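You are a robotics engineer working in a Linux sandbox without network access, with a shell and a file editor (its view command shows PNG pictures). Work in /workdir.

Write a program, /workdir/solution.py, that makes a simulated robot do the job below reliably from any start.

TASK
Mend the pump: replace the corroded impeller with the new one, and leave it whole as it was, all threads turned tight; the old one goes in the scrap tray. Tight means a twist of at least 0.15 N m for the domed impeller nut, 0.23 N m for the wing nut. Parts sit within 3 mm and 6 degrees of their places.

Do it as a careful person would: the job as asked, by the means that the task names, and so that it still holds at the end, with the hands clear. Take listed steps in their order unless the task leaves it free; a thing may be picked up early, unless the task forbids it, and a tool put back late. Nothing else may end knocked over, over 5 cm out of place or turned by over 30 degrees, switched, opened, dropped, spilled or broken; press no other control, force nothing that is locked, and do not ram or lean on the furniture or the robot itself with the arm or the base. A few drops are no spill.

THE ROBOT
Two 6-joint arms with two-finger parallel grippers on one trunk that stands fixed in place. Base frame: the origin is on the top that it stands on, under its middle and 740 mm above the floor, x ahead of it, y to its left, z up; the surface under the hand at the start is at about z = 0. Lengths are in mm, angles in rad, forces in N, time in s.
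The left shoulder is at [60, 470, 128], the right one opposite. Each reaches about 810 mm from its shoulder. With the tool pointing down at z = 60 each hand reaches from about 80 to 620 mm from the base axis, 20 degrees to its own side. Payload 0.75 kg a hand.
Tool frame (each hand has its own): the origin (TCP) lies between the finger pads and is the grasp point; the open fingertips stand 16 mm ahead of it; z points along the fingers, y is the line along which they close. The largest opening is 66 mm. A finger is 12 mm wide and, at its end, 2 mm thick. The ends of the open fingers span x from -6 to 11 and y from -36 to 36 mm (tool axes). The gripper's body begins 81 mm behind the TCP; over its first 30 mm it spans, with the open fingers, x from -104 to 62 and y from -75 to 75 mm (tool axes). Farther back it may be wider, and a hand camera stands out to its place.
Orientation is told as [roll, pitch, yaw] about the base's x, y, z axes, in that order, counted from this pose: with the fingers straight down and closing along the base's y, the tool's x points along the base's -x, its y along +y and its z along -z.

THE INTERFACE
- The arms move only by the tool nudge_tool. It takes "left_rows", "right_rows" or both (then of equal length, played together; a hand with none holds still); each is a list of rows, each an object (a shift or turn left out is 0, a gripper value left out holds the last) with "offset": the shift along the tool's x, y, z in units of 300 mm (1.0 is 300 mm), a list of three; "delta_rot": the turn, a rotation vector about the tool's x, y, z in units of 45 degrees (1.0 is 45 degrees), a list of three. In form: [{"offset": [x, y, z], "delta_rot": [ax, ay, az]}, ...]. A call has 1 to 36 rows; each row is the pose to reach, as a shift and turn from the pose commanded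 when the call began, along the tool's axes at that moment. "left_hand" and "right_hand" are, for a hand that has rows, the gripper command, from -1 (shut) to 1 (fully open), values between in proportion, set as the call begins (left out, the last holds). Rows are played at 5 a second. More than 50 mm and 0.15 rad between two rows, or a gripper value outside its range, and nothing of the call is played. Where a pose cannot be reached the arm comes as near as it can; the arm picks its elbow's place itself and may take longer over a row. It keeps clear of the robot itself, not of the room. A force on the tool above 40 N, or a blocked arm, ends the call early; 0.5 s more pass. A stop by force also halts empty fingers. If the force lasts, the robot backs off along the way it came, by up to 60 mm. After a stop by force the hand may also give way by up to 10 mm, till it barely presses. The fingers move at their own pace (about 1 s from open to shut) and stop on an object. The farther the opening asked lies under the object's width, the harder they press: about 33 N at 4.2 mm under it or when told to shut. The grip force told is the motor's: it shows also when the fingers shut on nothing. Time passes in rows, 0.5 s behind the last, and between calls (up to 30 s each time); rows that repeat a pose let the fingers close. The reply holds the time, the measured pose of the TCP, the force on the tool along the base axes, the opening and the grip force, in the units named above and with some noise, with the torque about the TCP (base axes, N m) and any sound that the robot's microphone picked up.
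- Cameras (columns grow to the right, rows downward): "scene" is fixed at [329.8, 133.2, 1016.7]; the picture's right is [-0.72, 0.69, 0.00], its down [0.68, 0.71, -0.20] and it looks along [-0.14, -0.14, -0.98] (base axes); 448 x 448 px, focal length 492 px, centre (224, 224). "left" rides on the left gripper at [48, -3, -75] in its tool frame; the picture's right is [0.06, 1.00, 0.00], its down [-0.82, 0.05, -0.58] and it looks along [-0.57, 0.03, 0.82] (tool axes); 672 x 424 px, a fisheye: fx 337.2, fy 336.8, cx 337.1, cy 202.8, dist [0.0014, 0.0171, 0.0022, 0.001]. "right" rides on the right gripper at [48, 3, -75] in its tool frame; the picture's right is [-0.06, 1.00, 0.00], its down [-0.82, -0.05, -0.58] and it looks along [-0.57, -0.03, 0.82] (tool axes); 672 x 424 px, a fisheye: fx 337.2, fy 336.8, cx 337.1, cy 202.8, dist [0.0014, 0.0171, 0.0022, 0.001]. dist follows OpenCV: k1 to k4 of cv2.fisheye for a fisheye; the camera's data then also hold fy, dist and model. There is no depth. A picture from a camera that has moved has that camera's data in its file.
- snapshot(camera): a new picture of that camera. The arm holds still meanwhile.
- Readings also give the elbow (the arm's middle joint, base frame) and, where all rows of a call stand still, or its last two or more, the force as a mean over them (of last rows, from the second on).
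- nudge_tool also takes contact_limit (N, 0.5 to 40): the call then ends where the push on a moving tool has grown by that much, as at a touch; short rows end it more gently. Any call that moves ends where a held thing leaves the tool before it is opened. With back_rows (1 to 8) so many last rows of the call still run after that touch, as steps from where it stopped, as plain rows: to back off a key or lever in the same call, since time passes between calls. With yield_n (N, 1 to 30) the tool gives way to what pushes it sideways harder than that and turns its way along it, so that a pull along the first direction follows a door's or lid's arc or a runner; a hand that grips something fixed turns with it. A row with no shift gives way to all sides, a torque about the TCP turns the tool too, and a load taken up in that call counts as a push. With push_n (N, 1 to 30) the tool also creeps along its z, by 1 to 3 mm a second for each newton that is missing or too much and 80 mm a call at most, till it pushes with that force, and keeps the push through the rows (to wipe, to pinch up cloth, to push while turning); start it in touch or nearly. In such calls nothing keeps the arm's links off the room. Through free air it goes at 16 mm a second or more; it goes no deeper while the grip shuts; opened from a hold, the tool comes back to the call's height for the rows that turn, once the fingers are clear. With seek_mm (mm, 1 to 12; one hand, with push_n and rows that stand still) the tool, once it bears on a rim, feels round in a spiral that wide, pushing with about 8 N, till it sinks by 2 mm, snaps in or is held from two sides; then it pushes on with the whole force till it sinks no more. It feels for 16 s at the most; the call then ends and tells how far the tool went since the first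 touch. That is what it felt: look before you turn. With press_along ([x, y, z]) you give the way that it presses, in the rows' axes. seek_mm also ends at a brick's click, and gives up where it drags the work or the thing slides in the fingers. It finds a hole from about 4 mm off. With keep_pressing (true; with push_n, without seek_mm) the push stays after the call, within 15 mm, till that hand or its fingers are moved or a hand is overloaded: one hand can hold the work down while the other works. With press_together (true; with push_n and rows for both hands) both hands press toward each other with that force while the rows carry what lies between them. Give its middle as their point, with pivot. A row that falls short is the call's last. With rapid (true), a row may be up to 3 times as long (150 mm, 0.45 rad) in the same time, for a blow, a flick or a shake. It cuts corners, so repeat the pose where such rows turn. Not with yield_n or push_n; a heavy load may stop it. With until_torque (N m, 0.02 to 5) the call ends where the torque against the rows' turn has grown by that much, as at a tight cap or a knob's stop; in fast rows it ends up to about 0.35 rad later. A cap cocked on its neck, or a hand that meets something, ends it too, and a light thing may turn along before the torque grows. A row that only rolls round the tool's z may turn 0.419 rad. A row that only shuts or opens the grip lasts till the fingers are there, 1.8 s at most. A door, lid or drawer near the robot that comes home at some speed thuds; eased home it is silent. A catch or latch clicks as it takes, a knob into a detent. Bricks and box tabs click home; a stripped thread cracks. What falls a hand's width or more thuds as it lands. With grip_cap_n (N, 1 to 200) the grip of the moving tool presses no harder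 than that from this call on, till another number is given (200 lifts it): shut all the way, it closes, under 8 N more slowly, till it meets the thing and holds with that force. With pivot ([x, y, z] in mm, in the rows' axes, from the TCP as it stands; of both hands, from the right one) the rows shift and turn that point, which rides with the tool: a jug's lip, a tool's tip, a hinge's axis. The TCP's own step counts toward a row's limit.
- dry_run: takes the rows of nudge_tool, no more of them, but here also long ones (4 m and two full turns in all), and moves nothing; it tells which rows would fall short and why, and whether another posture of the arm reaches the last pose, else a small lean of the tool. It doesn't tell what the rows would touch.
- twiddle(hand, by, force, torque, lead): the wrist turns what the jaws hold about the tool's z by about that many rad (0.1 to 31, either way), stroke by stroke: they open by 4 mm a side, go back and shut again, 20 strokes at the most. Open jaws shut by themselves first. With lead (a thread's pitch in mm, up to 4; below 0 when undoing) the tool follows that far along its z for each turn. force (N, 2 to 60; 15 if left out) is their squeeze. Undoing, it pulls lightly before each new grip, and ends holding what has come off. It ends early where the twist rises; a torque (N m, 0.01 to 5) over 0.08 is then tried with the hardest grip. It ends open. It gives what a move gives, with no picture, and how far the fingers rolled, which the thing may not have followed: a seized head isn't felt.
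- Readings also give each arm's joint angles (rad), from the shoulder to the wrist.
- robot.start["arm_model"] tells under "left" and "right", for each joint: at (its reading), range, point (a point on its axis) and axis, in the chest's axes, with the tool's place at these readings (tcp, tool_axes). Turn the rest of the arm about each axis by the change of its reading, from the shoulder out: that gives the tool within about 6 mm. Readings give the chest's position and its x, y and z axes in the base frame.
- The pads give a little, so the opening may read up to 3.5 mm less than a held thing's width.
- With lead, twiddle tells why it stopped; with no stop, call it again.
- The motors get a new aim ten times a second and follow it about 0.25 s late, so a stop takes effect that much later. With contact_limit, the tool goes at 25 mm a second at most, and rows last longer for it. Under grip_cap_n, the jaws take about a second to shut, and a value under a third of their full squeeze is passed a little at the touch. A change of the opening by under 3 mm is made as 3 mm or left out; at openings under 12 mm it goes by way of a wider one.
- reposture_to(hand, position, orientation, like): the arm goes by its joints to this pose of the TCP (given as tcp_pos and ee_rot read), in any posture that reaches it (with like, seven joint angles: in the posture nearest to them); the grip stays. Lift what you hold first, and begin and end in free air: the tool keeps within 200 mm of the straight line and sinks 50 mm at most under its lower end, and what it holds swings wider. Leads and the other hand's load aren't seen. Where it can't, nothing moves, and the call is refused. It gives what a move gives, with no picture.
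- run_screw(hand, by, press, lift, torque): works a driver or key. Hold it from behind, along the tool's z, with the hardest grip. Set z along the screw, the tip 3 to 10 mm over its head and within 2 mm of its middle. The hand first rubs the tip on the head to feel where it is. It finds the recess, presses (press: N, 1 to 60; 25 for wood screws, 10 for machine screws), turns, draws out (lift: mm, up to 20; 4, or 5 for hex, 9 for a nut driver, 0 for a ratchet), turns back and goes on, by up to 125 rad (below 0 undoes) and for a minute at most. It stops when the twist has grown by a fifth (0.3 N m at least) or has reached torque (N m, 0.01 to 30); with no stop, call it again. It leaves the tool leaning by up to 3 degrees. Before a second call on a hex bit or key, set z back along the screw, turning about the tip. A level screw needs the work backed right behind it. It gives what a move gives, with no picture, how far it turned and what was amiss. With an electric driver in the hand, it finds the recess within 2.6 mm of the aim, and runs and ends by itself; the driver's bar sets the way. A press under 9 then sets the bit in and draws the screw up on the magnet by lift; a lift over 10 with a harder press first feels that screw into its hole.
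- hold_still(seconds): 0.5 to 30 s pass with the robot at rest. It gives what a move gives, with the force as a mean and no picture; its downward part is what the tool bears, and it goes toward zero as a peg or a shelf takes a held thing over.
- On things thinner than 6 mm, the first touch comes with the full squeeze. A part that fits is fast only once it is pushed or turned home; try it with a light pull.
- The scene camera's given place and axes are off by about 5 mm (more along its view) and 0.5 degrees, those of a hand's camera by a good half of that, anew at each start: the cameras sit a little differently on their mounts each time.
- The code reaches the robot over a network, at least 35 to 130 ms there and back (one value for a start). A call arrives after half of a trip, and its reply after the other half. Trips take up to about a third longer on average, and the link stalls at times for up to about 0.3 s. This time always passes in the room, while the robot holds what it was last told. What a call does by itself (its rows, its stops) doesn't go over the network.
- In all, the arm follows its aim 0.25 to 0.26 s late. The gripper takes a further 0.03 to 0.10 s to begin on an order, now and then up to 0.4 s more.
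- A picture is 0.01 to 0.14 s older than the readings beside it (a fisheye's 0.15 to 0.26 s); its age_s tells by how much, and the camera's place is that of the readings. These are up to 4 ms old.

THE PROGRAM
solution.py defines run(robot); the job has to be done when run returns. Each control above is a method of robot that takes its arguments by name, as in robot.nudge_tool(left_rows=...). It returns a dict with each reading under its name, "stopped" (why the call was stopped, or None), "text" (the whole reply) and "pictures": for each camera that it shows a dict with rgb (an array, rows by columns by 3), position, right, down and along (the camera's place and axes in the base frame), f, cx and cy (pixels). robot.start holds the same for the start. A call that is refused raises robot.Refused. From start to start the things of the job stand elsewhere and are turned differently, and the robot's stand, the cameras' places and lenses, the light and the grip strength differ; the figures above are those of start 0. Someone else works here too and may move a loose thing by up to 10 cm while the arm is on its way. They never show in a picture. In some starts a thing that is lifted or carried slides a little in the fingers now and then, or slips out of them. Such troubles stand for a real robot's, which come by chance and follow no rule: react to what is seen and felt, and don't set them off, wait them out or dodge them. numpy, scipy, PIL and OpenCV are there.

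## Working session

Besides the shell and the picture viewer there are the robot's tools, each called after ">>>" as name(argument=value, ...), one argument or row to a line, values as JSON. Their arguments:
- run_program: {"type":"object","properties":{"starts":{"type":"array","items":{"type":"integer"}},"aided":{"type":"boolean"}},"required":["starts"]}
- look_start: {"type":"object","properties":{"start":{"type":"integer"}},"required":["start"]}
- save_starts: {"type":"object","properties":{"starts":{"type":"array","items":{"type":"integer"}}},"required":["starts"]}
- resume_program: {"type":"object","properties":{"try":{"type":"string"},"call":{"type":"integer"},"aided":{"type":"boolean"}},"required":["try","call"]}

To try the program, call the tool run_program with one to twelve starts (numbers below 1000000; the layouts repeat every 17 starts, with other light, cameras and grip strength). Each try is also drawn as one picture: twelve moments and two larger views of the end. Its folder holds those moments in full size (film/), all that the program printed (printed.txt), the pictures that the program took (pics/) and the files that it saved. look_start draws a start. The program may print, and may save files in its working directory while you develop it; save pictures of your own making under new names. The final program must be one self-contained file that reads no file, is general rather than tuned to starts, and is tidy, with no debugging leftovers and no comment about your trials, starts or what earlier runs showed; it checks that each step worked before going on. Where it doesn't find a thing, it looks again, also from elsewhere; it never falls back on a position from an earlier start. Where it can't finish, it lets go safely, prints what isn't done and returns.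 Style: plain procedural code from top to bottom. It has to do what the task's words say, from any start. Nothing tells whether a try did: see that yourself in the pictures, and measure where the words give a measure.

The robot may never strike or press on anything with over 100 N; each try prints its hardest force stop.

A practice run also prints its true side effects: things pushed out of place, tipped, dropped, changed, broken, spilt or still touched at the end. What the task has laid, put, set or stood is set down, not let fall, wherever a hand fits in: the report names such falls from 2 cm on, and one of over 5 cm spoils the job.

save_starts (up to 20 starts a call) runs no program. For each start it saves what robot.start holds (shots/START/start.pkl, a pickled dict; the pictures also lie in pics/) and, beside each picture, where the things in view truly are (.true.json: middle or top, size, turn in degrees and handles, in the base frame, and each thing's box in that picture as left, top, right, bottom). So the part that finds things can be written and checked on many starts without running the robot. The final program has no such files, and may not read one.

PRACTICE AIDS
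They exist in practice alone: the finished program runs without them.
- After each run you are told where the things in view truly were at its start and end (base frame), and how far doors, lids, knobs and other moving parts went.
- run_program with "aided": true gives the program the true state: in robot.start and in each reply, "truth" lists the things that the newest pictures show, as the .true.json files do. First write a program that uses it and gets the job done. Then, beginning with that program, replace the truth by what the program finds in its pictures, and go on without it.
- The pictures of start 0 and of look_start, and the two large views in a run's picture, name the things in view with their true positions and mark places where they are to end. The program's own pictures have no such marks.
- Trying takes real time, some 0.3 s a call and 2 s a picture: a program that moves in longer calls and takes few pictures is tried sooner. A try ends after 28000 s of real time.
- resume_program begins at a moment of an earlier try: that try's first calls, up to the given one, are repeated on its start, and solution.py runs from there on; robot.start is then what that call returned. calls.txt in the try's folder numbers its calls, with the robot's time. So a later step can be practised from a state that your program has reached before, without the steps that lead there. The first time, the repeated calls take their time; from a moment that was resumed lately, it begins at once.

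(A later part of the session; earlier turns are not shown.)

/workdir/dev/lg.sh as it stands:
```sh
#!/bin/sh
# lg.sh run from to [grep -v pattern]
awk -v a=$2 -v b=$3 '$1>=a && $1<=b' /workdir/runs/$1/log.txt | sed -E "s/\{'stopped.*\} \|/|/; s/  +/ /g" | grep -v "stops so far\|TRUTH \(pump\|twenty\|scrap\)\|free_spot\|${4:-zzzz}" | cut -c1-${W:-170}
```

```bash
cd /workdir/dev; cat o2.py s9.py s15.py
```

```text
"""Offline helpers on the whole program."""
import sys, pickle, glob, time
sys.path.insert(0, '/workdir/dev')
import prog
from prog import *
np.set_printoptions(precision=2, suppress=True, linewidth=170)
def unpickle(f):
    f, out = open(f, 'rb'), []
    while True:
        try: out.append(pickle.load(f))
        except (EOFError, pickle.UnpicklingError): return out
def rundir(run): return sorted(glob.glob(f'/workdir/runs/{run}'))[0]
def pictures(run):
    out = []
    for r in unpickle(rundir(run) + '/pics.pkl'):
        p = SimpleNamespace(**r); p.rgb = cv2.imdecode(r['jpg'], 1); p.grain = p.tints = None
        p.tones = cv2.GaussianBlur(16 * np.sqrt(p.rgb.astype(np.float32) + 4), (0, 0), 0.7)
        p.name = f'{run}:{len(out)}'; out.append(p)
    return out
def old_survey(k):
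    run = f'023_start{k}' if k < 12 else f'024_start{k}'
    st = unpickle(rundir(run) + '/states.pkl')[-1][1]; vars(S).update(st); S.dice = np.random.default_rng(0)
    for o in (0, 14): S.P[o + 3, o + 3] = S.P[o + 4, o + 4] = 0.05 ** 2; S.P[o + 5, o + 5] = 0.06 ** 2
    truth = {t['name']: t for n, name, a, r in unpickle(rundir(run) + '/replies.pkl') for t in r.get('truth', [])}
    return pictures(run), truth
def crop(pic, T, thing=None, half=22, size=300, mid=(0, 0, 0), gain=1, text=''):
    c = apply(T, mid); uv = project(pic, c)[0]; k = size / (2 * half * pic.f[0] / norm(c))
    A = np.array([[k, 0, size / 2 - k * uv[0]], [0, k, size / 2 - k * uv[1]]])
    im = cv2.warpAffine(np.ascontiguousarray(np.clip(pic.rgb[:, :, ::-1] * float(gain), 0, 255).astype(np.uint8)), A, (size, size), flags=cv2.INTER_CUBIC)
    if thing is not None:
        M = in_view(pic, T, thing)
        if len(M):
            for u, v in project(pic, apply(T, M[:, :3])) @ A[:, :2].T + A[:, 2]: cv2.circle(im, (int(round(u)), int(round(v))), 0, (0, 255, 0), -1)
    cv2.putText(im, pic.name + ' ' + text, (2, 12), 0, .4, (255, 255, 255)); return im
def sheet(ims, cols, name='/tmp/m.png'):
    ims = list(ims) + [np.zeros_like(ims[0])] * (-len(ims) % cols)
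    cv2.imwrite(name, np.vstack([np.hstack(ims[i:i + cols]) for i in range(0, len(ims), cols)]))
def draw_map(marks=(), text=''):
    im = np.full((350, 420, 3), 255, np.uint8); px = lambda p: (int(210 - p[1] * .4), int(230 - p[0] * .4))
    for p in obstacles(): cv2.circle(im, px(p), 1, (int(200 - min(p[2], 200)), 160, int(min(p[2], 255))), -1)
    for p, r in marks: cv2.circle(im, px(p), int(r * .4), (255, 0, 0), 1)
    cv2.putText(im, text, (2, 12), 0, .5, (0, 0, 0)); return im
def pictures(run):
    out = {}
    files = sorted((f for f in glob.glob(rundir(run) + '/pics/*.png') if '/000_' not in f), key=lambda f: int(f.split('/')[-1].split('_')[0]))
    records = unpickle(rundir(run) + '/pics.pkl'); files = files[-len(records):]
    for r in records:
        p = SimpleNamespace(**r); p.grain = p.tints = None
        p.file = None if 'jpg' in r else files[len(out)]
        p.name = f'{run}:{getattr(p, "n", len(out))}'; out[getattr(p, 'n', len(out))] = p
        if 'jpg' in r: p.rgb = cv2.imdecode(r['jpg'], 1); ready(p)
    return out if p.file else list(out.values())
def ready(p):
    if p.file: p.rgb = np.ascontiguousarray(cv2.imread(p.file)[:, :, ::-1])
    p.tones = cv2.GaussianBlur(16 * np.sqrt(p.rgb.astype(np.float32) + 4), (0, 0), 0.7)
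    return p
def state(run, n):
    """The state at the start of the step that holds call n."""
    st = [s for s in unpickle(rundir(run) + '/states.pkl') if s[0] <= n][-1]; vars(S).update(st[2]); return st[:2]
from o2 import *
def load_state(run, n):
    state(run, n); old = dict(vars(S)); list_things(); fresh = [vars(t) for t in S.things]; vars(S).update(old)
    for t, f in zip(S.things, fresh): vars(t).update({k: v for k, v in f.items() if k not in ('T', 'hand', 'held', 'lost', 'left', 'mounted', 'turn')})
if __name__ == '__main__':
    pics = pictures('026_start0'); load_state('026_start0', 291); ims = []
    S.old.lost = True; t0 = time.time()
    print(find(S.old, [ready(pics[288])]), middle(S.old), time.time() - t0)
    ims.append(crop(pics[288], inv(pics[288].pose) @ S.old.T, IMPELLER, 40, 400, (0, 0, 10), 2))
    for _ in range(3):
        t0 = time.time(); T = S.old.T; fit = fit_loose(ready(pics[291]), S.old, lying_at(S.old, middle(S.old), 0.18), 40, 4, True)
        print(fit.score, fit.count, apply(fit.pose, [0, 0, 10]), np.degrees(lean(fit.pose)), time.time() - t0)
        ims.append(crop(pics[291], fit.T, IMPELLER, 40, 400, (0, 0, 10), 2))
    sheet(ims, 4); S.old.T = settled(fit.pose, S.old); S.old.lost = False
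    t0 = time.time(); w = plan(S.old, [T for rest in S.old.rests for T in turned_any_way([*S.tray.T[:2, 3], 4], rest)], HANDS)
    print(w and (w[0], S.old.T @ w[1].T), time.time() - t0)
from s9 import *
seed = int(sys.argv[1]); rng = np.random.default_rng(seed)
for k in map(int, sys.argv[2:]):
    st = pickle.load(open(f'/tmp/parked{k}.pkl', 'rb')); list_things(); fresh = [vars(t) for t in S.things]; vars(S).update(st)
    for t, f in zip(S.things, fresh): vars(t).update({k: v for k, v in f.items() if k not in ('T', 'hand', 'held', 'lost', 'left', 'mounted', 'turn')})
    for i in range(14):
        part = (S.dome, S.wings[0])[i % 2]; keep = part.T
        while True:
            r, a = rng.uniform(55, 140), rng.uniform(0, 2 * PI); local = np.array([r * np.cos(a), r * np.sin(a), 0])
            on = abs(local[0]) < 62 and abs(local[1]) < 57; p = apply(pump_pose(), local) + [0, 0, 6 * on]
            rest = part.rests[rng.choice([0, 1, 1, 1, 2] if part is S.dome else [0, 1, 2, 4, 6, 6])]
            T = upright(p, rng.uniform(0, 2 * PI)) @ rest; T[:3, 3] -= [*(apply(T, part.shape.middle) - p)[:2], underside(part, T) - p[2]]
            O_ = obstacles(part); O_ = O_[O_[:, 2] > p[2] + 1]
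            if cKDTree(O_).query(apply(T, part.shape.edges[:, :3]))[0].min() > 5 and cKDTree(O_[O_[:, 2] < 40, :2]).query(p[:2])[0] > 11: break
        part.T = T; t0 = time.time(); how = 'NONE'
        for name, rough in (('plain', False), ('rough', True)):
            ways = [plan(part, hand, free_spot(part, {hand, S.main}), rough) for hand in HANDS]
            if any(w[0] for w in ways): how = f'{name} {min(w[1] for w in ways):.0f}'; break
        print(k, part.name, f'local {local[:2].round()} world {p.round()} lean {np.degrees(lean(T)):.0f}', how, f'{time.time() - t0:.0f}s', flush=True)
        part.T = keep
```

>>> run_program(
  starts=[1,2],
  aided=true,
)

```text
start 1: the program ran to its end; ended at 1180 s after 633 calls; force stops 0; side effects: none; picture: runs/032_start1/film.png
truly, at the start (base frame, mm): new impeller middle [209.0, -68.0, 10.0], turned 82.0 degrees; blue pump casing middle [172.0, 70.0, 125.0], turned -90.0 degrees; domed impeller nut middle [160.0, 70.0, 136.0], turned -90.0 degrees; wing nut middle [160.0, 128.0, 138.0], turned -90.0 degrees; wing nut middle [160.0, 12.0, 138.0], turned -90.0 degrees; corroded impeller middle [160.0, 70.0, 117.0], turned -90.0 degrees; scrap top [262.0, -269.0, 4.0], turned -115.0 degrees; pump leaflet middle [464.0, 76.0, 133.0], turned -100.0 degrees; scrap tray middle [262.0, -269.0, 16.0], turned -115.0 degrees; twenty tooth gear middle [400.0, 350.0, 10.0], turned -82.0 degrees
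truly, at the end (base frame, mm): blue pump casing middle [171.0, 71.0, 125.0], turned -90.0 degrees; domed impeller nut middle [160.0, 70.0, 136.0], turned 13.0 degrees; wing nut middle [160.0, 128.0, 138.0], turned 41.0 degrees; wing nut middle [160.0, 12.0, 138.0], turned 21.0 degrees; corroded impeller middle [261.0, -267.0, 14.0], turned 179.0 degrees; scrap top [262.0, -269.0, 4.0], turned -115.0 degrees; twenty tooth gear middle [400.0, 350.0, 10.0], turned -82.0 degrees; scrap tray middle [262.0, -269.0, 16.0], turned -115.0 degrees; pump leaflet middle [464.0, 76.0, 133.0], turned -100.0 degrees
[276] Mishap: the corroded impeller slipped out of the fingers.
[633] The pump is mended.
end t 1180.0 calls 633 cpu 65

start 2: the program ran to its end; ended at 1260 s after 725 calls; force stops 0; side effects: none; picture: runs/032_start2/film.png
truly, at the start (base frame, mm): new impeller middle [239.0, 283.0, 10.0], turned 107.0 degrees; blue pump casing middle [128.0, -20.0, 125.0], turned 90.0 degrees; domed impeller nut middle [140.0, -20.0, 136.0], turned 90.0 degrees; wing nut middle [140.0, -78.0, 138.0], turned 90.0 degrees; wing nut middle [140.0, 38.0, 138.0], turned 90.0 degrees; corroded impeller middle [140.0, -20.0, 117.0], turned 90.0 degrees; scrap top [67.0, 224.0, 4.0], turned 106.0 degrees; scrap tray middle [67.0, 224.0, 16.0], turned 106.0 degrees
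truly, at the end (base frame, mm): new impeller middle [140.0, -20.0, 117.0], turned 87.0 degrees; blue pump casing middle [129.0, -20.0, 125.0], turned 90.0 degrees; domed impeller nut middle [140.0, -20.0, 136.0], turned -179.0 degrees; wing nut middle [140.0, -78.0, 138.0], turned -62.0 degrees; wing nut middle [140.0, 38.0, 138.0], turned -52.0 degrees; corroded impeller middle [78.0, 224.0, 14.0], turned 62.0 degrees; scrap top [67.0, 223.0, 4.0], turned 106.0 degrees; scrap tray middle [67.0, 223.0, 16.0], turned 106.0 degrees
[725] The pump is mended.
end t 1259.7 calls 725 cpu 57
```

```bash
cd /workdir/dev; cp core.py core_032.py; cp main.py main_032.py; W=200 ./lg.sh 032_start1 262 345 'TRUTH wing\|TRUTH blue'
```

```text
 262 525.5 fit DOMED_NUT pic262 score 0.67 n 120 [179.5 269.3 1.1] yaw -60.4 lean 0.4 off [ 0. -0.3 0.6 0.4 -0.1 -0. ]
 262 525.5 - see_loose pic262 domed nut => True 
 262 525.5 ======== step 5 scrap corroded impeller cpu 26
 262 525.5 - plan corroded impeller left [ 264.5 -267.2 4. ] => [ns, 15.23] 
 262 525.5 - plan corroded impeller right [ 264.5 -267.2 4. ] => [ns, 1.96] 
 262 525.5 > take corroded impeller right ns
 263 532.4 - travel left [310. 399.5 320. ] yaw -0.0 lean 0.0 => None | l [310.6 399.8 317.7] yaw 0.1 lean 1.2 q6 0.23 F [-1.6, -0.2, -1.8] T [-0.03, -0.04, 0.03] w 34.7 g 0.1
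 264 536.9 - travel right [158.8 56.6 169.5] yaw 75.6 lean 20.6 42 => None | r [155.7 58. 169.5] yaw 75.7 lean 20.5 q6 0.10 F [0.3, 0.8, 1.1] T [0.01, 0.04, 0.04] w 42.0 g 0.0
 265 536.9 fit pump pic265 score 0.60 n 306 [160.4 70.1 3.6] yaw -89.1 lean 0.3 off [-0.5 -2.3 3.6 0.2 -0.2 0.4]
 266 538.2 - travel right [161.3 63.5 152.7] yaw 75.7 lean 20.6 42 => None | r [159.3 62.9 152.3] yaw 76.1 lean 20.4 q6 0.08 F [-0.4, 0.2, 1.5] T [-0.02, -0.01, 0.01] w 42.0 g 0.1
 267 538.2 fit pump pic267 score 0.59 n 299 [163.3 69.8 0.2] yaw -89.3 lean 0.5 off [ 0.1 -0.5 0.2 0.3 -0.5 -0. ]
 270 542.1 - trim right [162.2 69.2 137.7] yaw 75.7 lean 20.6 1.00 => None | miss [-0.3 0.1 0.9 0.1 0.2 -0. ]
 271 543.7 - shut_on right 22.30 2.50 => None r [162.6 69.1 136.7] yaw 75.5 lean 20.7 q6 0.09 F [-0.6, -0.6, 0.4] T [-0.02, -0.01, -0.02] w 22.3 g 33.4
 272 543.7 fit IMPELLER pic272 score 0.48 n 214 [162.6 71. 106.7] yaw -87.7 lean 0.2 off [ 0.1 0.4 -0.5 0.1 -0.3 1.6]
 272 543.7 fit IMPELLER pic272 score 0.49 n 212 [162.6 70.6 106.8] yaw -88.2 lean 1.9 off 
 273 543.7 TRUTH corroded impeller (160.0, 70.0, 145.0, -90.0, 1)
 273 547.0 - target_now corroded impeller [ 264.5 -267.2 4. ] => [ 264.5 -267.2 4. ] yaw 180.0 lean 0.0 
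 273 547.0 > hover corroded impeller [ 264.5 -267.2 4. ] yaw 180.0 lean 0.0 110
 274 547.0 TRUTH corroded impeller (258.0, -268.0, 120.0, 172.0, 1)
 274 552.5 - travel right [ 262.5 -266.7 144.2] yaw -16.8 lean 21.0 => None | r [ 260.8 -266. 143.3] yaw -16.7 lean 20.7 q6 1.47 F [-0.6, 0.1, -0.7] T [-0.02, 0.05, -0.01] w 22.3 g 32.8
 275 552.5 fit IMPELLER pic275 score 0.49 n 226 [ 263.1 -266.6 110.9] yaw 176.2 lean 0.7 off [-0. 0.2 -2.5 0.1 0.5 -3.8]
 275 552.5 fit IMPELLER pic275 score 0.50 n 224 [ 263.3 -266.7 111.2] yaw 175.6 lean 1.8 off 
 275 552.5 > set_down corroded impeller [ 264.5 -267.2 4. ] yaw 180.0 lean 0.0
 275 552.5 > hover corroded impeller [ 264.5 -267.2 4. ] yaw 180.0 lean 0.0 14
 276 552.5 TRUTH corroded impeller (260.0, -269.0, 14.0, 172.0, 0)
 276 552.5 !! stopped in row 9 (right hand): the held thing left the tool; the commanded pose is now the measured one ['stopped in row 9 (right hand): the held thing left the tool; the commanded pose 
 276 555.1 PRINT Mishap: the corroded impeller slipped out of the fingers.
 276 555.1 > back_off
 278 560.0 > hunt corroded impeller
 279 564.5 - travel right [ 265. -236.8 225. ] yaw -90.2 lean 0.0 66 => None | r [ 264.3 -237.8 223.7] yaw -90.0 lean 0.1 q6 2.42 F [-1.5, -0.5, -1.0] T [0.04, -0.05, 0.02] w 65.9 g 0.1
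 280 564.5 fit IMPELLER pic280 score 0.69 n 350 [ 265.3 -269.3 5.8] yaw -5.9 lean 0.6 off 
 280 564.5 - find corroded impeller [pic280] [] [ 264.9 -266.8 29.5] 200 => True 
 280 564.5 > inspect corroded impeller
 281 567.9 - travel right [ 265.2 -269.2 73.8] yaw -90.0 lean 0.0 42 => None | r [ 266.6 -268.9 73.8] yaw -90.2 lean 0.3 q6 2.34 F [-0.3, 0.5, 0.3] T [-0.04, 0.03, -0.02] w 42.0 g 0.0
 282 567.9 fit IMPELLER pic282 score 0.63 n 337 [ 264.9 -267.6 6.1] yaw -5.4 lean 1.0 off [-0.6 1.7 0.3 -0.9 -0.3 0.6]
 282 567.9 fit IMPELLER pic282 score 0.63 n 337 [ 264.9 -267.6 6. ] yaw 54.6 lean 1.0 off 
 282 567.9 fit IMPELLER pic282 score 0.63 n 337 [ 264.9 -267.6 6.1] yaw -5.4 lean 1.1 off 
 282 567.9 fit IMPELLER pic282 score 0.63 n 337 [ 264.9 -267.6 6.1] yaw 54.7 lean 1.2 off 
 282 567.9 fit IMPELLER pic282 score 0.63 n 337 [ 264.9 -267.6 6.1] yaw 54.6 lean 1.2 off 
 282 567.9 fit IMPELLER pic282 score 0.63 n 337 [ 264.9 -267.6 6.1] yaw 54.7 lean 1.2 off 
 282 567.9 - see_loose pic282 corroded impeller => True 
 282 567.9 - plan corroded impeller left [ 264.5 -267.2 4. ] => [None, inf] 
 282 567.9 - plan corroded impeller right [ 264.5 -267.2 4. ] => [ns, 1.00] 
 282 567.9 > take corroded impeller right ns
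 283 577.6 - travel right [ 267.9 -267.7 86.6] yaw -5.4 lean 0.0 42 => None | r [ 268.7 -267.2 87.2] yaw -5.6 lean 0.1 q6 0.87 F [0.3, 0.2, -1.0] T [0.02, 0.04, -0.05] w 42.0 g 0.0
 284 577.6 fit IMPELLER pic284 score 0.65 n 339 [ 264.1 -267.8 6.1] yaw -5.2 lean 0.8 off [-0.9 -0.4 0.1 -0.6 -0.5 0.2]
 284 577.6 - see_loose pic284 corroded impeller => True 
 285 579.4 - travel right [ 267. -268. 52.6] yaw -5.2 lean 0.0 42 => None | r [ 266. -268.1 52.4] yaw -5.0 lean 0.2 q6 0.87 F [-0.5, 0.3, 0.6] T [-0.02, 0.01, -0.05] w 42.0 g 0.0
 286 579.4 fit IMPELLER pic286 score 0.54 n 328 [ 264. -267.8 5.7] yaw -5.2 lean 0.7 off [-0.1 0. -0.4 -0.4 -0.6 -0.1]
 286 579.4 - see_loose pic286 corroded impeller => True 
 288 582.2 - trim right [ 266.9 -268. 36.2] yaw -5.2 lean 0.0 1.00 => None | miss [-0.1 0.5 0.2 0.4 0.1 -0.8]
 289 582.2 TRUTH corroded impeller (260.0, -270.0, 14.0, 172.0, 0)
 289 583.8 - shut_on right 22.30 2.50 => None r [ 266.7 -268.5 35.9] yaw -4.6 lean 0.4 q6 0.86 F [0.5, -0.3, -0.6] T [-0.06, -0.04, -0.05] w 22.1 g 32.8
 290 583.8 fit IMPELLER pic290 score 0.53 n 241 [ 263.6 -268.4 5.8] yaw -5.7 lean 0.6 off [-0.6 -0.7 -0.2 -0.4 0.5 -0.6]
 290 583.8 fit IMPELLER pic290 score 0.53 n 240 [ 263.6 -268.4 5.8] yaw -5.7 lean 0.9 off 
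 291 583.8 TRUTH corroded impeller (258.0, -270.0, 58.0, 172.0, 0)
 291 586.0 - target_now corroded impeller [ 264.5 -267.2 4. ] => [ 264.5 -267.2 4. ] yaw -0.0 lean 0.0 
 291 586.0 > hover corroded impeller [ 264.5 -267.2 4. ] yaw -0.0 lean 0.0 110
 292 586.0 TRUTH corroded impeller (260.0, -269.0, 123.0, 178.0, 0)
 292 588.2 - travel right [ 267.8 -267.2 144.4] yaw 1.2 lean 0.6 => None | r [ 267.8 -267.3 144.7] yaw 1.0 lean 0.5 q6 0.77 F [0.0, -0.5, -2.6] T [0.0, -0.02, -0.02] w 22.1 g 32.7
 293 588.2 fit IMPELLER pic293 score 0.49 n 247 [ 264.7 -267.5 114.3] yaw -1.1 lean 0.4 off [-0. -0.2 -0.2 0.5 -0.4 -0.9]
 293 588.2 fit IMPELLER pic293 score 0.49 n 249 [ 264.8 -267.5 114. ] yaw -1.6 lean 1.3 off 
 293 588.2 > set_down corroded impeller [ 264.5 -267.2 4. ] yaw -0.0 lean 0.0
 293 588.2 > hover corroded impeller [ 264.5 -267.2 4. ] yaw -0.0 lean 0.0 14
 294 588.2 TRUTH corroded impeller (261.0, -267.0, 28.0, 179.0, 0)
 294 590.9 - travel right [ 267.9 -266.8 48.6] yaw 2.2 lean 0.5 => None | r [ 268.1 -266. 49.6] yaw 2.1 lean 0.6 q6 0.75 F [0.4, 0.2, -0.2] T [-0.02, 0.0, -0.04] w 22.1 g 32.9
 295 590.9 fit IMPELLER pic295 score 0.53 n 240 [ 264.7 -266.5 19.4] yaw 0.3 lean 0.3 off [ 0.1 0.1 0.1 -0. 0.3 0.3]
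 295 590.9 fit IMPELLER pic295 score 0.53 n 240 [ 264.7 -266.5 19.4] yaw 0.4 lean 0.4 off 
 296 590.9 TRUTH corroded impeller (261.0, -268.0, 17.0, 179.0, 1)
 297 592.8 TRUTH corroded impeller (261.0, -268.0, 14.0, 179.0, 0)
 298 595.6 - press right 4.50 => None | r [ 268.5 -266.1 35.8] yaw 2.1 lean 1.0 q6 0.76 F [-3.3, -4.0, 16.8] T [-0.14, 0.19, 0.02] w 22.1 g 32.9
 298 595.6 > release corroded impeller
 299 595.6 TRUTH corroded impeller (261.0, -267.0, 14.0, 179.0, 0)
 302 599.8 fit IMPELLER pic302 score 0.58 n 337 [ 264.8 -266.3 5.9] yaw 1.4 lean 1.0 off [-0.5 -0.2 0.6 -0.4 -0.9 1.1]
 302 599.8 - see_loose pic302 corroded impeller => True 
 302 599.8 ======== step 6 push_on new impeller cpu 40
 302 599.8 - plan new impeller left None => [ns, 4.24] 
 302 599.8 - plan new impeller right None => [ns, 3.88] 
 302 599.8 > take new impeller left ns
 303 604.7 - travel right [ 310. -399.5 320. ] yaw -0.0 lean 0.0 => None | r [ 308.8 -401.6 318.5] yaw 0.1 lean 0.6 q6 0.27 F [-1.6, -0.2, -1.4] T [-0.02, -0.05, -0.06] w 42.1 g 0.0
 304 609.5 - travel left [204.2 -60.5 82.5] yaw -36.6 lean 11.5 42 => None | l [200.3 -63.3 83. ] yaw -37.0 lean 12.5 q6 0.73 F [-0.3, -0.9, 0.7] T [0.01, 0.03, 0.01] w 41.7 g 0.1
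 305 609.5 fit WING_NUT pic305 score 0.00 n 0 [269.9 208.9 2.6] yaw 58.9 lean 0.0 off [ 0. -0. 0. -0. 0. -0.]
 305 609.5 fit WING_NUT pic305 score 0.00 n 0 [240.4 327.5 1.8] yaw 149.9 lean 0.0 off [ 0. 0. -0. 0. 0. 0.]
 305 609.5 fit IMPELLER pic305 score 0.57 n 333 [213.7 -65.8 0.9] yaw 83.4 lean 0.6 off [ 0.8 -1.7 -1.8 -0.2 0.5 0.1]
 305 609.5 - see_loose pic305 new impeller => True 
 306 611.4 - travel left [211.4 -64. 47.4] yaw -36.6 lean 11.5 42 => None | l [211.4 -64.7 48. ] yaw -36.5 lean 11.2 q6 0.71 F [-0.4, -0.1, 0.6] T [0.0, -0.04, 0.05] w 41.7 g 0.0
 307 611.4 fit WING_NUT pic307 score 0.00 n 0 [269.9 208.9 2.6] yaw 58.9 lean 0.0 off [0. 0. 0. 0. 0. 0.]
 307 611.4 fit WING_NUT pic307 score 0.00 n 0 [240.4 327.5 1.8] yaw 149.9 lean 0.0 off [-0. -0. 0. 0. -0. 0.]
 307 611.4 fit IMPELLER pic307 score 0.60 n 328 [214.3 -66.3 0.1] yaw 82.8 lean 0.1 off [-0.5 -0.7 -0.8 -0.1 0.1 -0.6]
 307 611.4 - see_loose pic307 new impeller => True 
 308 613.2 - trim left [214.5 -66.5 30.9] yaw -37.2 lean 11.5 1.00 => None | miss [-0.1 0.2 -0.2 -0.1 -0.2 -0.2]
 309 614.8 - shut_on left 22.30 2.50 => None l [214.9 -66.6 30.8] yaw -37.0 lean 11.2 q6 0.70 F [0.2, 0.1, 0.7] T [0.07, -0.1, 0.06] w 22.1 g 33.5
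 310 614.8 fit IMPELLER pic310 score 0.61 n 243 [214.5 -66.8 -0.2] yaw 82.6 lean 0.3 off [ 0.1 -0.3 -0.5 -0.3 0.1 -0.2]
 310 614.8 fit IMPELLER pic310 score 0.62 n 243 [214.6 -66.8 -0.2] yaw 82.6 lean 0.4 off 
 311 614.8 TRUTH new impeller (205.0, -61.0, 45.0, 82.0, 1)
 311 617.0 - target_now new impeller None => [162.7 71. 107. ] yaw -89.3 lean 0.0 
 311 617.0 > line_up new impeller <lambda> 142.00
 312 617.0 TRUTH new impeller (159.0, 69.0, 170.0, -90.0, 1)
 313 625.9 - travel left [162.2 71.4 185.2] yaw 151.1 lean 10.9 => None | l [161. 71.2 190.9] yaw 151.1 lean 10.4 q6 -2.42 F [-0.5, -0.2, -0.7] T [0.03, -0.01, 0.02] w 22.1 g 33.2
 314 625.9 TRUTH shaft seal (160.0, 70.0, 103.0, -90.0, 0)
 314 625.9 fit IMPELLER pic314 score 0.53 n 246 [162. 70.1 160.2] yaw -88.5 lean 0.9 off [0.1 0.5 0.3 0.4 0. 0.8]
 314 625.9 fit IMPELLER pic314 score 0.54 n 244 [162.1 70. 160.2] yaw -88.1 lean 1.4 off 
 314 625.9 fit pump pic314 score 0.67 n 187 [162.7 71.1 -0. ] yaw -89.5 lean 0.0 off [-0. 0. -0. -0. 0. -0.2]
 315 625.9 TRUTH new impeller (160.0, 70.0, 157.0, -91.0, 1)
 315 627.7 - travel left [161.9 71.6 175.8] yaw 150.3 lean 11.3 => None | l [161.8 71.5 177.2] yaw 150.3 lean 11.0 q6 -2.45 F [-0.1, -1.5, -0.1] T [0.04, 0.04, 0.04] w 22.1 g 33.3
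 316 627.7 fit IMPELLER pic316 score 0.55 n 243 [162.1 70.8 146.4] yaw -89.4 lean 0.4 off [-0.1 -0.2 -0.2 -0.1 0. -0.1]
 316 627.7 fit IMPELLER pic316 score 0.57 n 241 [162.1 70.5 146.3] yaw -88.7 lean 1.3 off 
 316 627.7 fit pump pic316 score 0.65 n 183 [162.6 71.1 -0.1] yaw -89.4 lean 0.0 off [-0.1 -0. -0.1 -0. -0. -0.1]
 317 627.7 TRUTH new impeller (161.0, 70.0, 153.0, -91.0, 1)
 317 629.6 - trim left [162.1 71.6 173.1] yaw 150.3 lean 11.2 2.50 [ 6.7 -0. 30.3] => None | miss [-0.4 0.2 -0.4 0. -0. 0.1]
 317 629.6 < line_up => None [ 0.2 0.4 35.4] yaw -0.1 lean 0.0
 318 629.6 TRUTH new impeller (161.0, 70.0, 139.0, -91.0, 1)
 318 631.4 - trim left [162.1 71.6 160.1] yaw 150.3 lean 11.2 2.50 [ 6.7 -0. 30.3] => None | miss [-0.3 -0.5 -0.1 0. 0.1 -0. ]
 319 631.4 TRUTH new impeller (160.0, 70.0, 132.0, -91.0, 0)
 320 633.0 TRUTH new impeller (160.0, 70.0, 125.0, -91.0, 0)
 321 634.6 TRUTH new impeller (160.0, 70.0, 119.0, -91.0, 0)
 322 636.2 TRUTH shaft seal (160.0, 70.0, 103.0, -90.0, 1)
 322 636.2 TRUTH new impeller (160.0, 70.0, 117.0, -91.0, 1)
 322 637.8 - press left 7 => None | l [162.4 71.5 137.8] yaw 150.4 lean 11.1 q6 -2.46 F [1.1, 1.0, 10.5] T [0.17, -0.07, 0.0] w 22.1 g 33.6
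 323 637.8 fit IMPELLER pic323 score 0.55 n 241 [163.1 70.6 108. ] yaw -89.0 lean 1.2 off [ 0.2 0.3 1.2 -1. 0.1 0.2]
 323 637.8 fit IMPELLER pic323 score 0.56 n 240 [163.1 70.5 108.1] yaw -88.8 lean 1.5 off 
 323 637.8 > release new impeller
 325 639.1 TRUTH new impeller (160.0, 70.0, 117.0, -91.0, 0)
 327 642.5 fit IMPELLER pic327 score 0.56 n 331 [163. 70.8 107.7] yaw -89.6 lean 0.2 off [ 0.4 0.3 0.7 0.2 -0. -0.3]
 327 642.5 - back_on_pump pic327 new impeller => True 
 327 642.5 ======== step 7 screw_on domed nut cpu 44
 327 642.5 - plan domed nut left None => [ns, 0.91] 
 327 642.5 > take domed nut left ns
 328 650.3 - travel left [179.4 269.2 70.9] yaw -60.4 lean 0.0 35 => None | l [179. 269.5 72.2] yaw -60.4 lean 0.9 q6 -0.06 F [-1.1, 0.5, 1.2] T [0.01, 0.0, -0.02] w 35.1 g 0.1
 329 650.3 fit DOMED_NUT pic329 score 0.47 n 121 [179.1 270.2 -0.1] yaw -60.4 lean 0.4 off [-0.9 0.3 -1.2 -0.4 0. 0. ]
 329 650.3 fit DOMED_NUT pic329 score 0.47 n 120 [179.1 270.2 -0.1] yaw 0.0 lean 0.4 off 
 329 650.3 - see_loose pic329 domed nut => True 
 330 652.4 - travel left [179.2 270.2 35.7] yaw -60.4 lean 0.0 35 => None | l [179.4 269.9 35.5] yaw -60.0 lean 0.1 q6 -0.05 F [-0.1, 0.0, 1.0] T [-0.01, 0.0, -0.03] w 35.1 g 0.1
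 331 652.4 fit DOMED_NUT pic331 score 0.54 n 115 [179.5 270.3 0.4] yaw -60.4 lean 0.3 off [ 0.1 0.3 0.5 0.3 -0.1 0. ]
 331 652.4 - see_loose pic331 domed nut => True 
 332 654.2 - trim left [179.4 270.3 20.2] yaw -60.4 lean 0.0 1.00 => None | miss [-0. 0.4 0.7 -0.1 -0.1 0.2]
 333 655.8 - shut_on left 18.60 2.50 => None l [179.5 269.7 19.6] yaw -60.6 lean 0.2 q6 -0.06 F [-0.5, 0.1, 0.2] T [-0.01, -0.02, 0.0] w 18.8 g 33.4
 334 655.8 fit DOMED_NUT pic334 score 0.66 n 77 [178.9 270. 0.4] yaw -60.4 lean 0.2 off [ 0.1 -0.1 0.1 -0.1 0.2 0. ]
 334 655.8 fit DOMED_NUT pic334 score 0.66 n 77 [178.8 270. 0.4] yaw -60.4 lean 0.3 off 
 335 655.8 TRUTH domed impeller nut (178.0, 268.0, 55.0, -61.0, 0)
 335 657.9 - target_now domed nut None => [162.7 71.2 127. ] yaw -59.3 lean 0.0 
 335 657.9 - sweep domed nut => 3.67 
 335 657.9 > line_up domed nut <lambda> 141.00
 336 657.9 TRUTH domed impeller nut (161.0, 71.0, 160.0, 30.0, 1)
 336 663.7 - travel left [163.1 71.3 172.1] yaw 30.0 lean 0.0 => None | l [164.1 71.9 169.9] yaw 30.0 lean 0.7 q6 1.81 F [0.8, 0.7, -0.2] T [-0.02, 0.0, -0.05] w 18.8 g 32.5
 337 663.7 fit DOMED_NUT pic337 score 0.65 n 77 [163.9 71.9 150.4] yaw 30.2 lean 0.4 off [ 0.1 -0. -0.2 -0.1 0.5 0. ]
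 337 663.7 fit DOMED_NUT pic337 score 0.65 n 78 [163.9 71.9 150.3] yaw 30.2 lean 0.4 off 
 337 663.7 fit pump pic337 score 0.66 n 286 [163.2 71.2 -0.2] yaw -89.2 lean 0.3 off [ 0.1 -0.1 -0.2 0.3 0. 0.1]
 338 663.7 TRUTH domed impeller nut (160.0, 70.0, 153.0, 30.0, 0)
 338 665.0 - travel left [163. 71.3 163.3] yaw 30.0 lean 0.0 => None | l [163. 71.2 162.7] yaw 30.0 lean 0.2 q6 1.81 F [1.2, -1.5, 0.5] T [0.02, -0.04, 0.01] w 18.8 g 32.9
 339 665.0 fit DOMED_NUT pic339 score 0.65 n 77 [162.6 71.2 143.3] yaw 30.2 lean 0.5 off [-0. -0. -0. -0. 0.1 0. ]
 339 665.0 fit DOMED_NUT pic339 score 0.64 n 78 [162.7 71.2 143.2] yaw 30.2 lean 0.5 off 
 339 665.0 fit pump pic339 score 0.65 n 273 [163. 71.8 -0.6] yaw -89.2 lean 0.4 off [-0.3 -0.3 -0.6 0.3 0.1 0.2]
 340 665.0 TRUTH domed impeller nut (160.0, 70.0, 151.0, 30.0, 0)
 340 666.4 - trim left [162.9 71.3 160.3] yaw 30.0 lean 0.0 2.50 [ 0.4 0. 19.3] => None | miss [-0.2 0.3 -0.9 0.1 0.1 -0. ]
 340 666.4 < line_up => None [ 0.3 0.2 14.9] yaw 119.5 lean 0.7
 341 666.4 TRUTH domed impeller nut (159.0, 69.0, 146.0, 30.0, 0)
 342 668.0 TRUTH domed impeller nut (160.0, 70.0, 144.0, 30.0, 0)
 343 671.2 - press left 5 => None | l [162.9 71.5 153.8] yaw 30.2 lean 0.5 q6 1.81 F [-1.6, 2.1, 10.2] T [0.18, 0.18, -0.03] w 18.8 g 32.8
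 344 671.2 TRUTH domed impeller nut (160.0, 70.0, 143.0, -149.0, 0)
```

View /workdir/runs/032_start1/film.png

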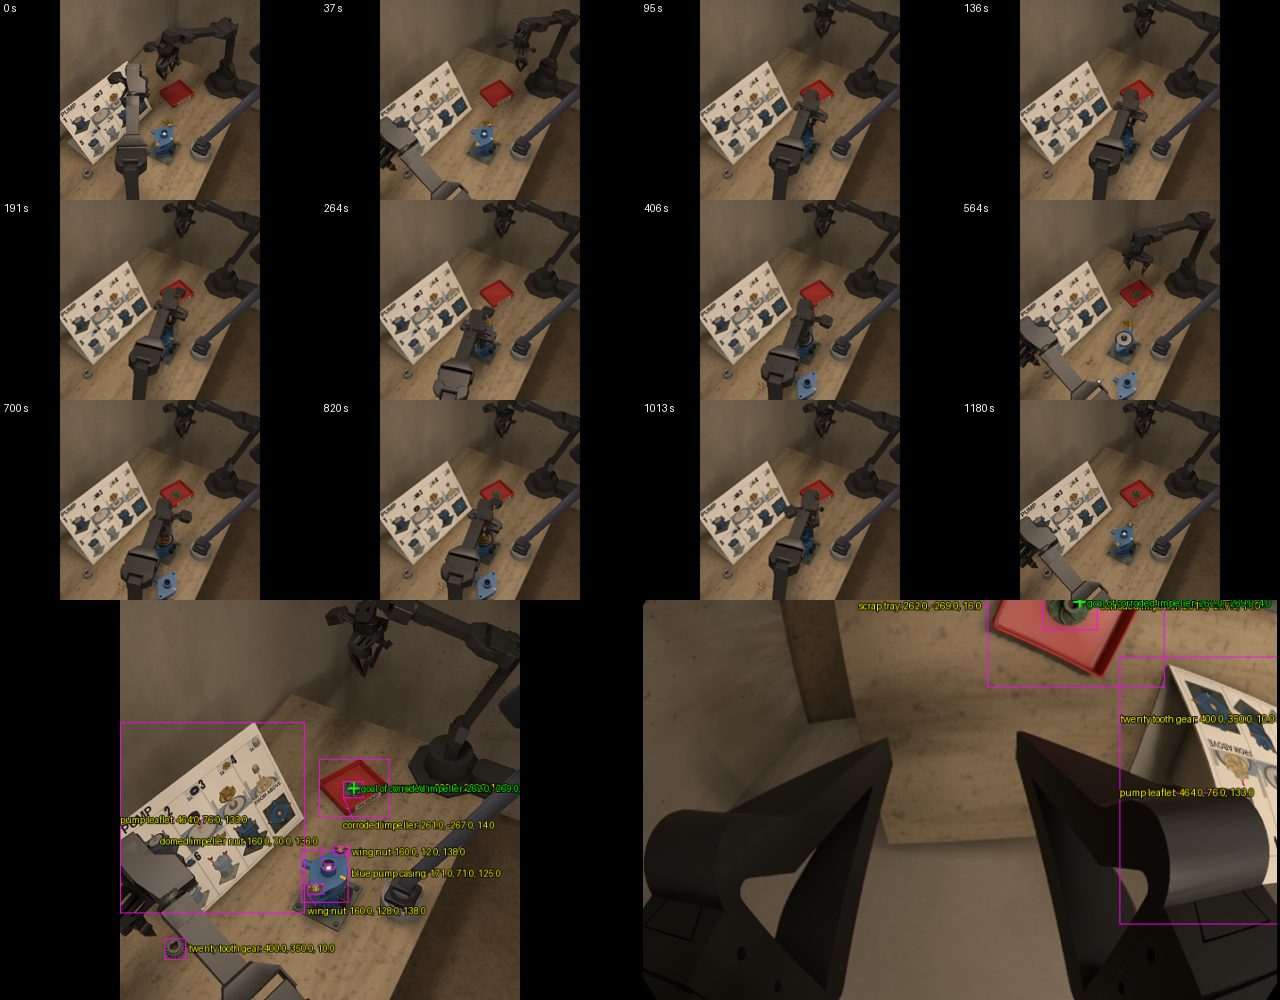

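>>> run_program(
  starts=[14,16,3,9],
  aided=true,
)

```text
start 14: the program ran to its end; ended at 1144 s after 633 calls; force stops 0; side effects: none; picture: runs/033_start14/film.png
truly, at the start (base frame, mm): new impeller middle [77.0, -154.0, 10.0], turned -30.0 degrees; blue pump casing middle [172.0, -30.0, 125.0], turned -90.0 degrees; domed impeller nut middle [160.0, -30.0, 136.0], turned -90.0 degrees; wing nut middle [160.0, 28.0, 138.0], turned -90.0 degrees; wing nut middle [160.0, -88.0, 138.0], turned -90.0 degrees; scrap top [138.0, -304.0, 4.0], turned -110.0 degrees; scrap tray middle [138.0, -304.0, 16.0], turned -110.0 degrees; twenty tooth gear middle [400.0, 250.0, 10.0], turned -82.0 degrees
truly, at the end (base frame, mm): new impeller middle [160.0, -30.0, 117.0], turned -92.0 degrees; blue pump casing middle [172.0, -30.0, 125.0], turned -89.0 degrees; domed impeller nut middle [160.0, -30.0, 136.0], turned -36.0 degrees; wing nut middle [160.0, 28.0, 138.0], turned 117.0 degrees; wing nut middle [160.0, -88.0, 138.0], turned -38.0 degrees; corroded impeller middle [138.0, -310.0, 14.0], turned -62.0 degrees; scrap top [138.0, -304.0, 4.0], turned -110.0 degrees; twenty tooth gear middle [400.0, 250.0, 10.0], turned -82.0 degrees; scrap tray middle [138.0, -304.0, 16.0], turned -110.0 degrees; pump leaflet middle [476.0, -115.0, 133.0], turned -79.0 degrees
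[633] The pump is mended.
end t 1144.2 calls 633 cpu 45

start 16: the program ran to its end; ended at 671 s after 336 calls; force stops 0; side effects: none; picture: runs/033_start16/film.png
truly, at the start (base frame, mm): new impeller middle [162.0, 134.0, 10.0], turned 163.0 degrees; blue pump casing middle [78.0, -70.0, 125.0], turned 90.0 degrees; domed impeller nut middle [90.0, -70.0, 136.0], turned 90.0 degrees; wing nut middle [90.0, -128.0, 138.0], turned 90.0 degrees; wing nut middle [90.0, -12.0, 138.0], turned 90.0 degrees; scrap top [11.0, 268.0, 4.0], turned 83.0 degrees; scrap tray middle [11.0, 268.0, 16.0], turned 83.0 degrees
truly, at the end (base frame, mm): shaft seal middle [90.0, -70.0, 103.0], turned 93.0 degrees; new impeller middle [162.0, 134.0, 10.0], turned 163.0 degrees; blue pump casing middle [110.0, -268.0, 29.0], turned 121.0 degrees; domed impeller nut middle [207.0, -200.0, 10.0], turned 89.0 degrees; wing nut middle [226.0, -319.0, 11.0], turned 90.0 degrees; wing nut middle [227.0, -95.0, 11.0], turned 29.0 degrees; corroded impeller middle [72.0, 159.0, 10.0], turned 28.0 degrees; scrap top [10.0, 271.0, 4.0], turned 84.0 degrees; scrap tray middle [10.0, 271.0, 16.0], turned 84.0 degrees
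[276] Mishap: the corroded impeller slipped out of the fingers.
[292] Mishap: the tray is not where it was.
[297] Mishap: the tray is not where it was.
[302] Mishap: the tray is not where it was.
[307] Mishap: the tray is not where it was.
[312] Mishap: the tray is not where it was.
[317] Mishap: the tray is not where it was.
[322] Mishap: the tray is not where it was.
[322] Stopped: it went wrong too often. Not done: put the corroded impeller in the scrap tray; fit the new impeller; screw the domed nut on; put the casing back; screw a wing nut on; screw a wing nut on.
end t 671.3 calls 336 cpu 38

start 3: the program ran to its end; ended at 109 s after 41 calls; force stops 0; side effects: none; picture: runs/033_start3/film.png
truly, at the start (base frame, mm): new impeller middle [39.0, -188.0, 10.0], turned 55.0 degrees; blue pump casing middle [171.0, 70.0, 125.0], turned -90.0 degrees; domed impeller nut middle [160.0, 70.0, 136.0], turned -90.0 degrees; wing nut middle [160.0, 128.0, 138.0], turned -90.0 degrees; wing nut middle [160.0, 12.0, 138.0], turned -90.0 degrees; corroded impeller middle [160.0, 70.0, 117.0], turned -90.0 degrees; scrap top [220.0, -208.0, 4.0], turned -98.0 degrees; pump leaflet middle [447.0, -51.0, 133.0], turned -79.0 degrees; scrap tray middle [220.0, -208.0, 16.0], turned -98.0 degrees; twenty tooth gear middle [400.0, 350.0, 10.0], turned -82.0 degrees
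truly, at the end (base frame, mm): new impeller middle [39.0, -188.0, 10.0], turned 55.0 degrees; blue pump casing middle [171.0, 70.0, 125.0], turned -90.0 degrees; domed impeller nut middle [160.0, 70.0, 136.0], turned -90.0 degrees; wing nut middle [160.0, 128.0, 138.0], turned -90.0 degrees; wing nut middle [160.0, 12.0, 138.0], turned -90.0 degrees; scrap top [220.0, -208.0, 4.0], turned -98.0 degrees; twenty tooth gear middle [400.0, 350.0, 10.0], turned -82.0 degrees; scrap tray middle [220.0, -208.0, 16.0], turned -98.0 degrees; pump leaflet middle [447.0, -51.0, 133.0], turned -79.0 degrees
[39] Stopped: the pump was not found. Not done: find the pump, the new impeller and the scrap tray; take the wing nut off; take the wing nut off; take the casing off; take the domed nut off; put the corroded impeller in the scrap tray; fit the new impeller; screw the domed nut on; put the casing back; screw a wing nut on; screw a wing nut on.
end t 108.7 calls 41 cpu 8

start 9: the program ran to its end; ended at 1364 s after 776 calls; force stops 0; side effects: none; picture: runs/033_start9/film.png
truly, at the start (base frame, mm): new impeller middle [295.0, -5.0, 10.0], turned 155.0 degrees; blue pump casing middle [128.0, -70.0, 125.0], turned 90.0 degrees; domed impeller nut middle [140.0, -70.0, 136.0], turned 90.0 degrees; wing nut middle [140.0, -128.0, 138.0], turned 90.0 degrees; wing nut middle [140.0, -12.0, 138.0], turned 90.0 degrees; scrap top [112.0, 166.0, 4.0], turned 59.0 degrees; scrap tray middle [112.0, 166.0, 16.0], turned 59.0 degrees
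truly, at the end (base frame, mm): blue pump casing middle [129.0, -71.0, 125.0], turned 90.0 degrees; domed impeller nut middle [140.0, -70.0, 136.0], turned -122.0 degrees; wing nut middle [140.0, -128.0, 138.0], turned -62.0 degrees; wing nut middle [140.0, -12.0, 138.0], turned -68.0 degrees; corroded impeller middle [97.0, 170.0, 14.0], turned 124.0 degrees; scrap top [113.0, 165.0, 4.0], turned 59.0 degrees; scrap tray middle [113.0, 165.0, 16.0], turned 59.0 degrees
[397] Mishap: it does not go down to its seat.
[449] Mishap: the domed nut has slid in the fingers.
[776] The pump is mended.
end t 1363.5 calls 776 cpu 62
```

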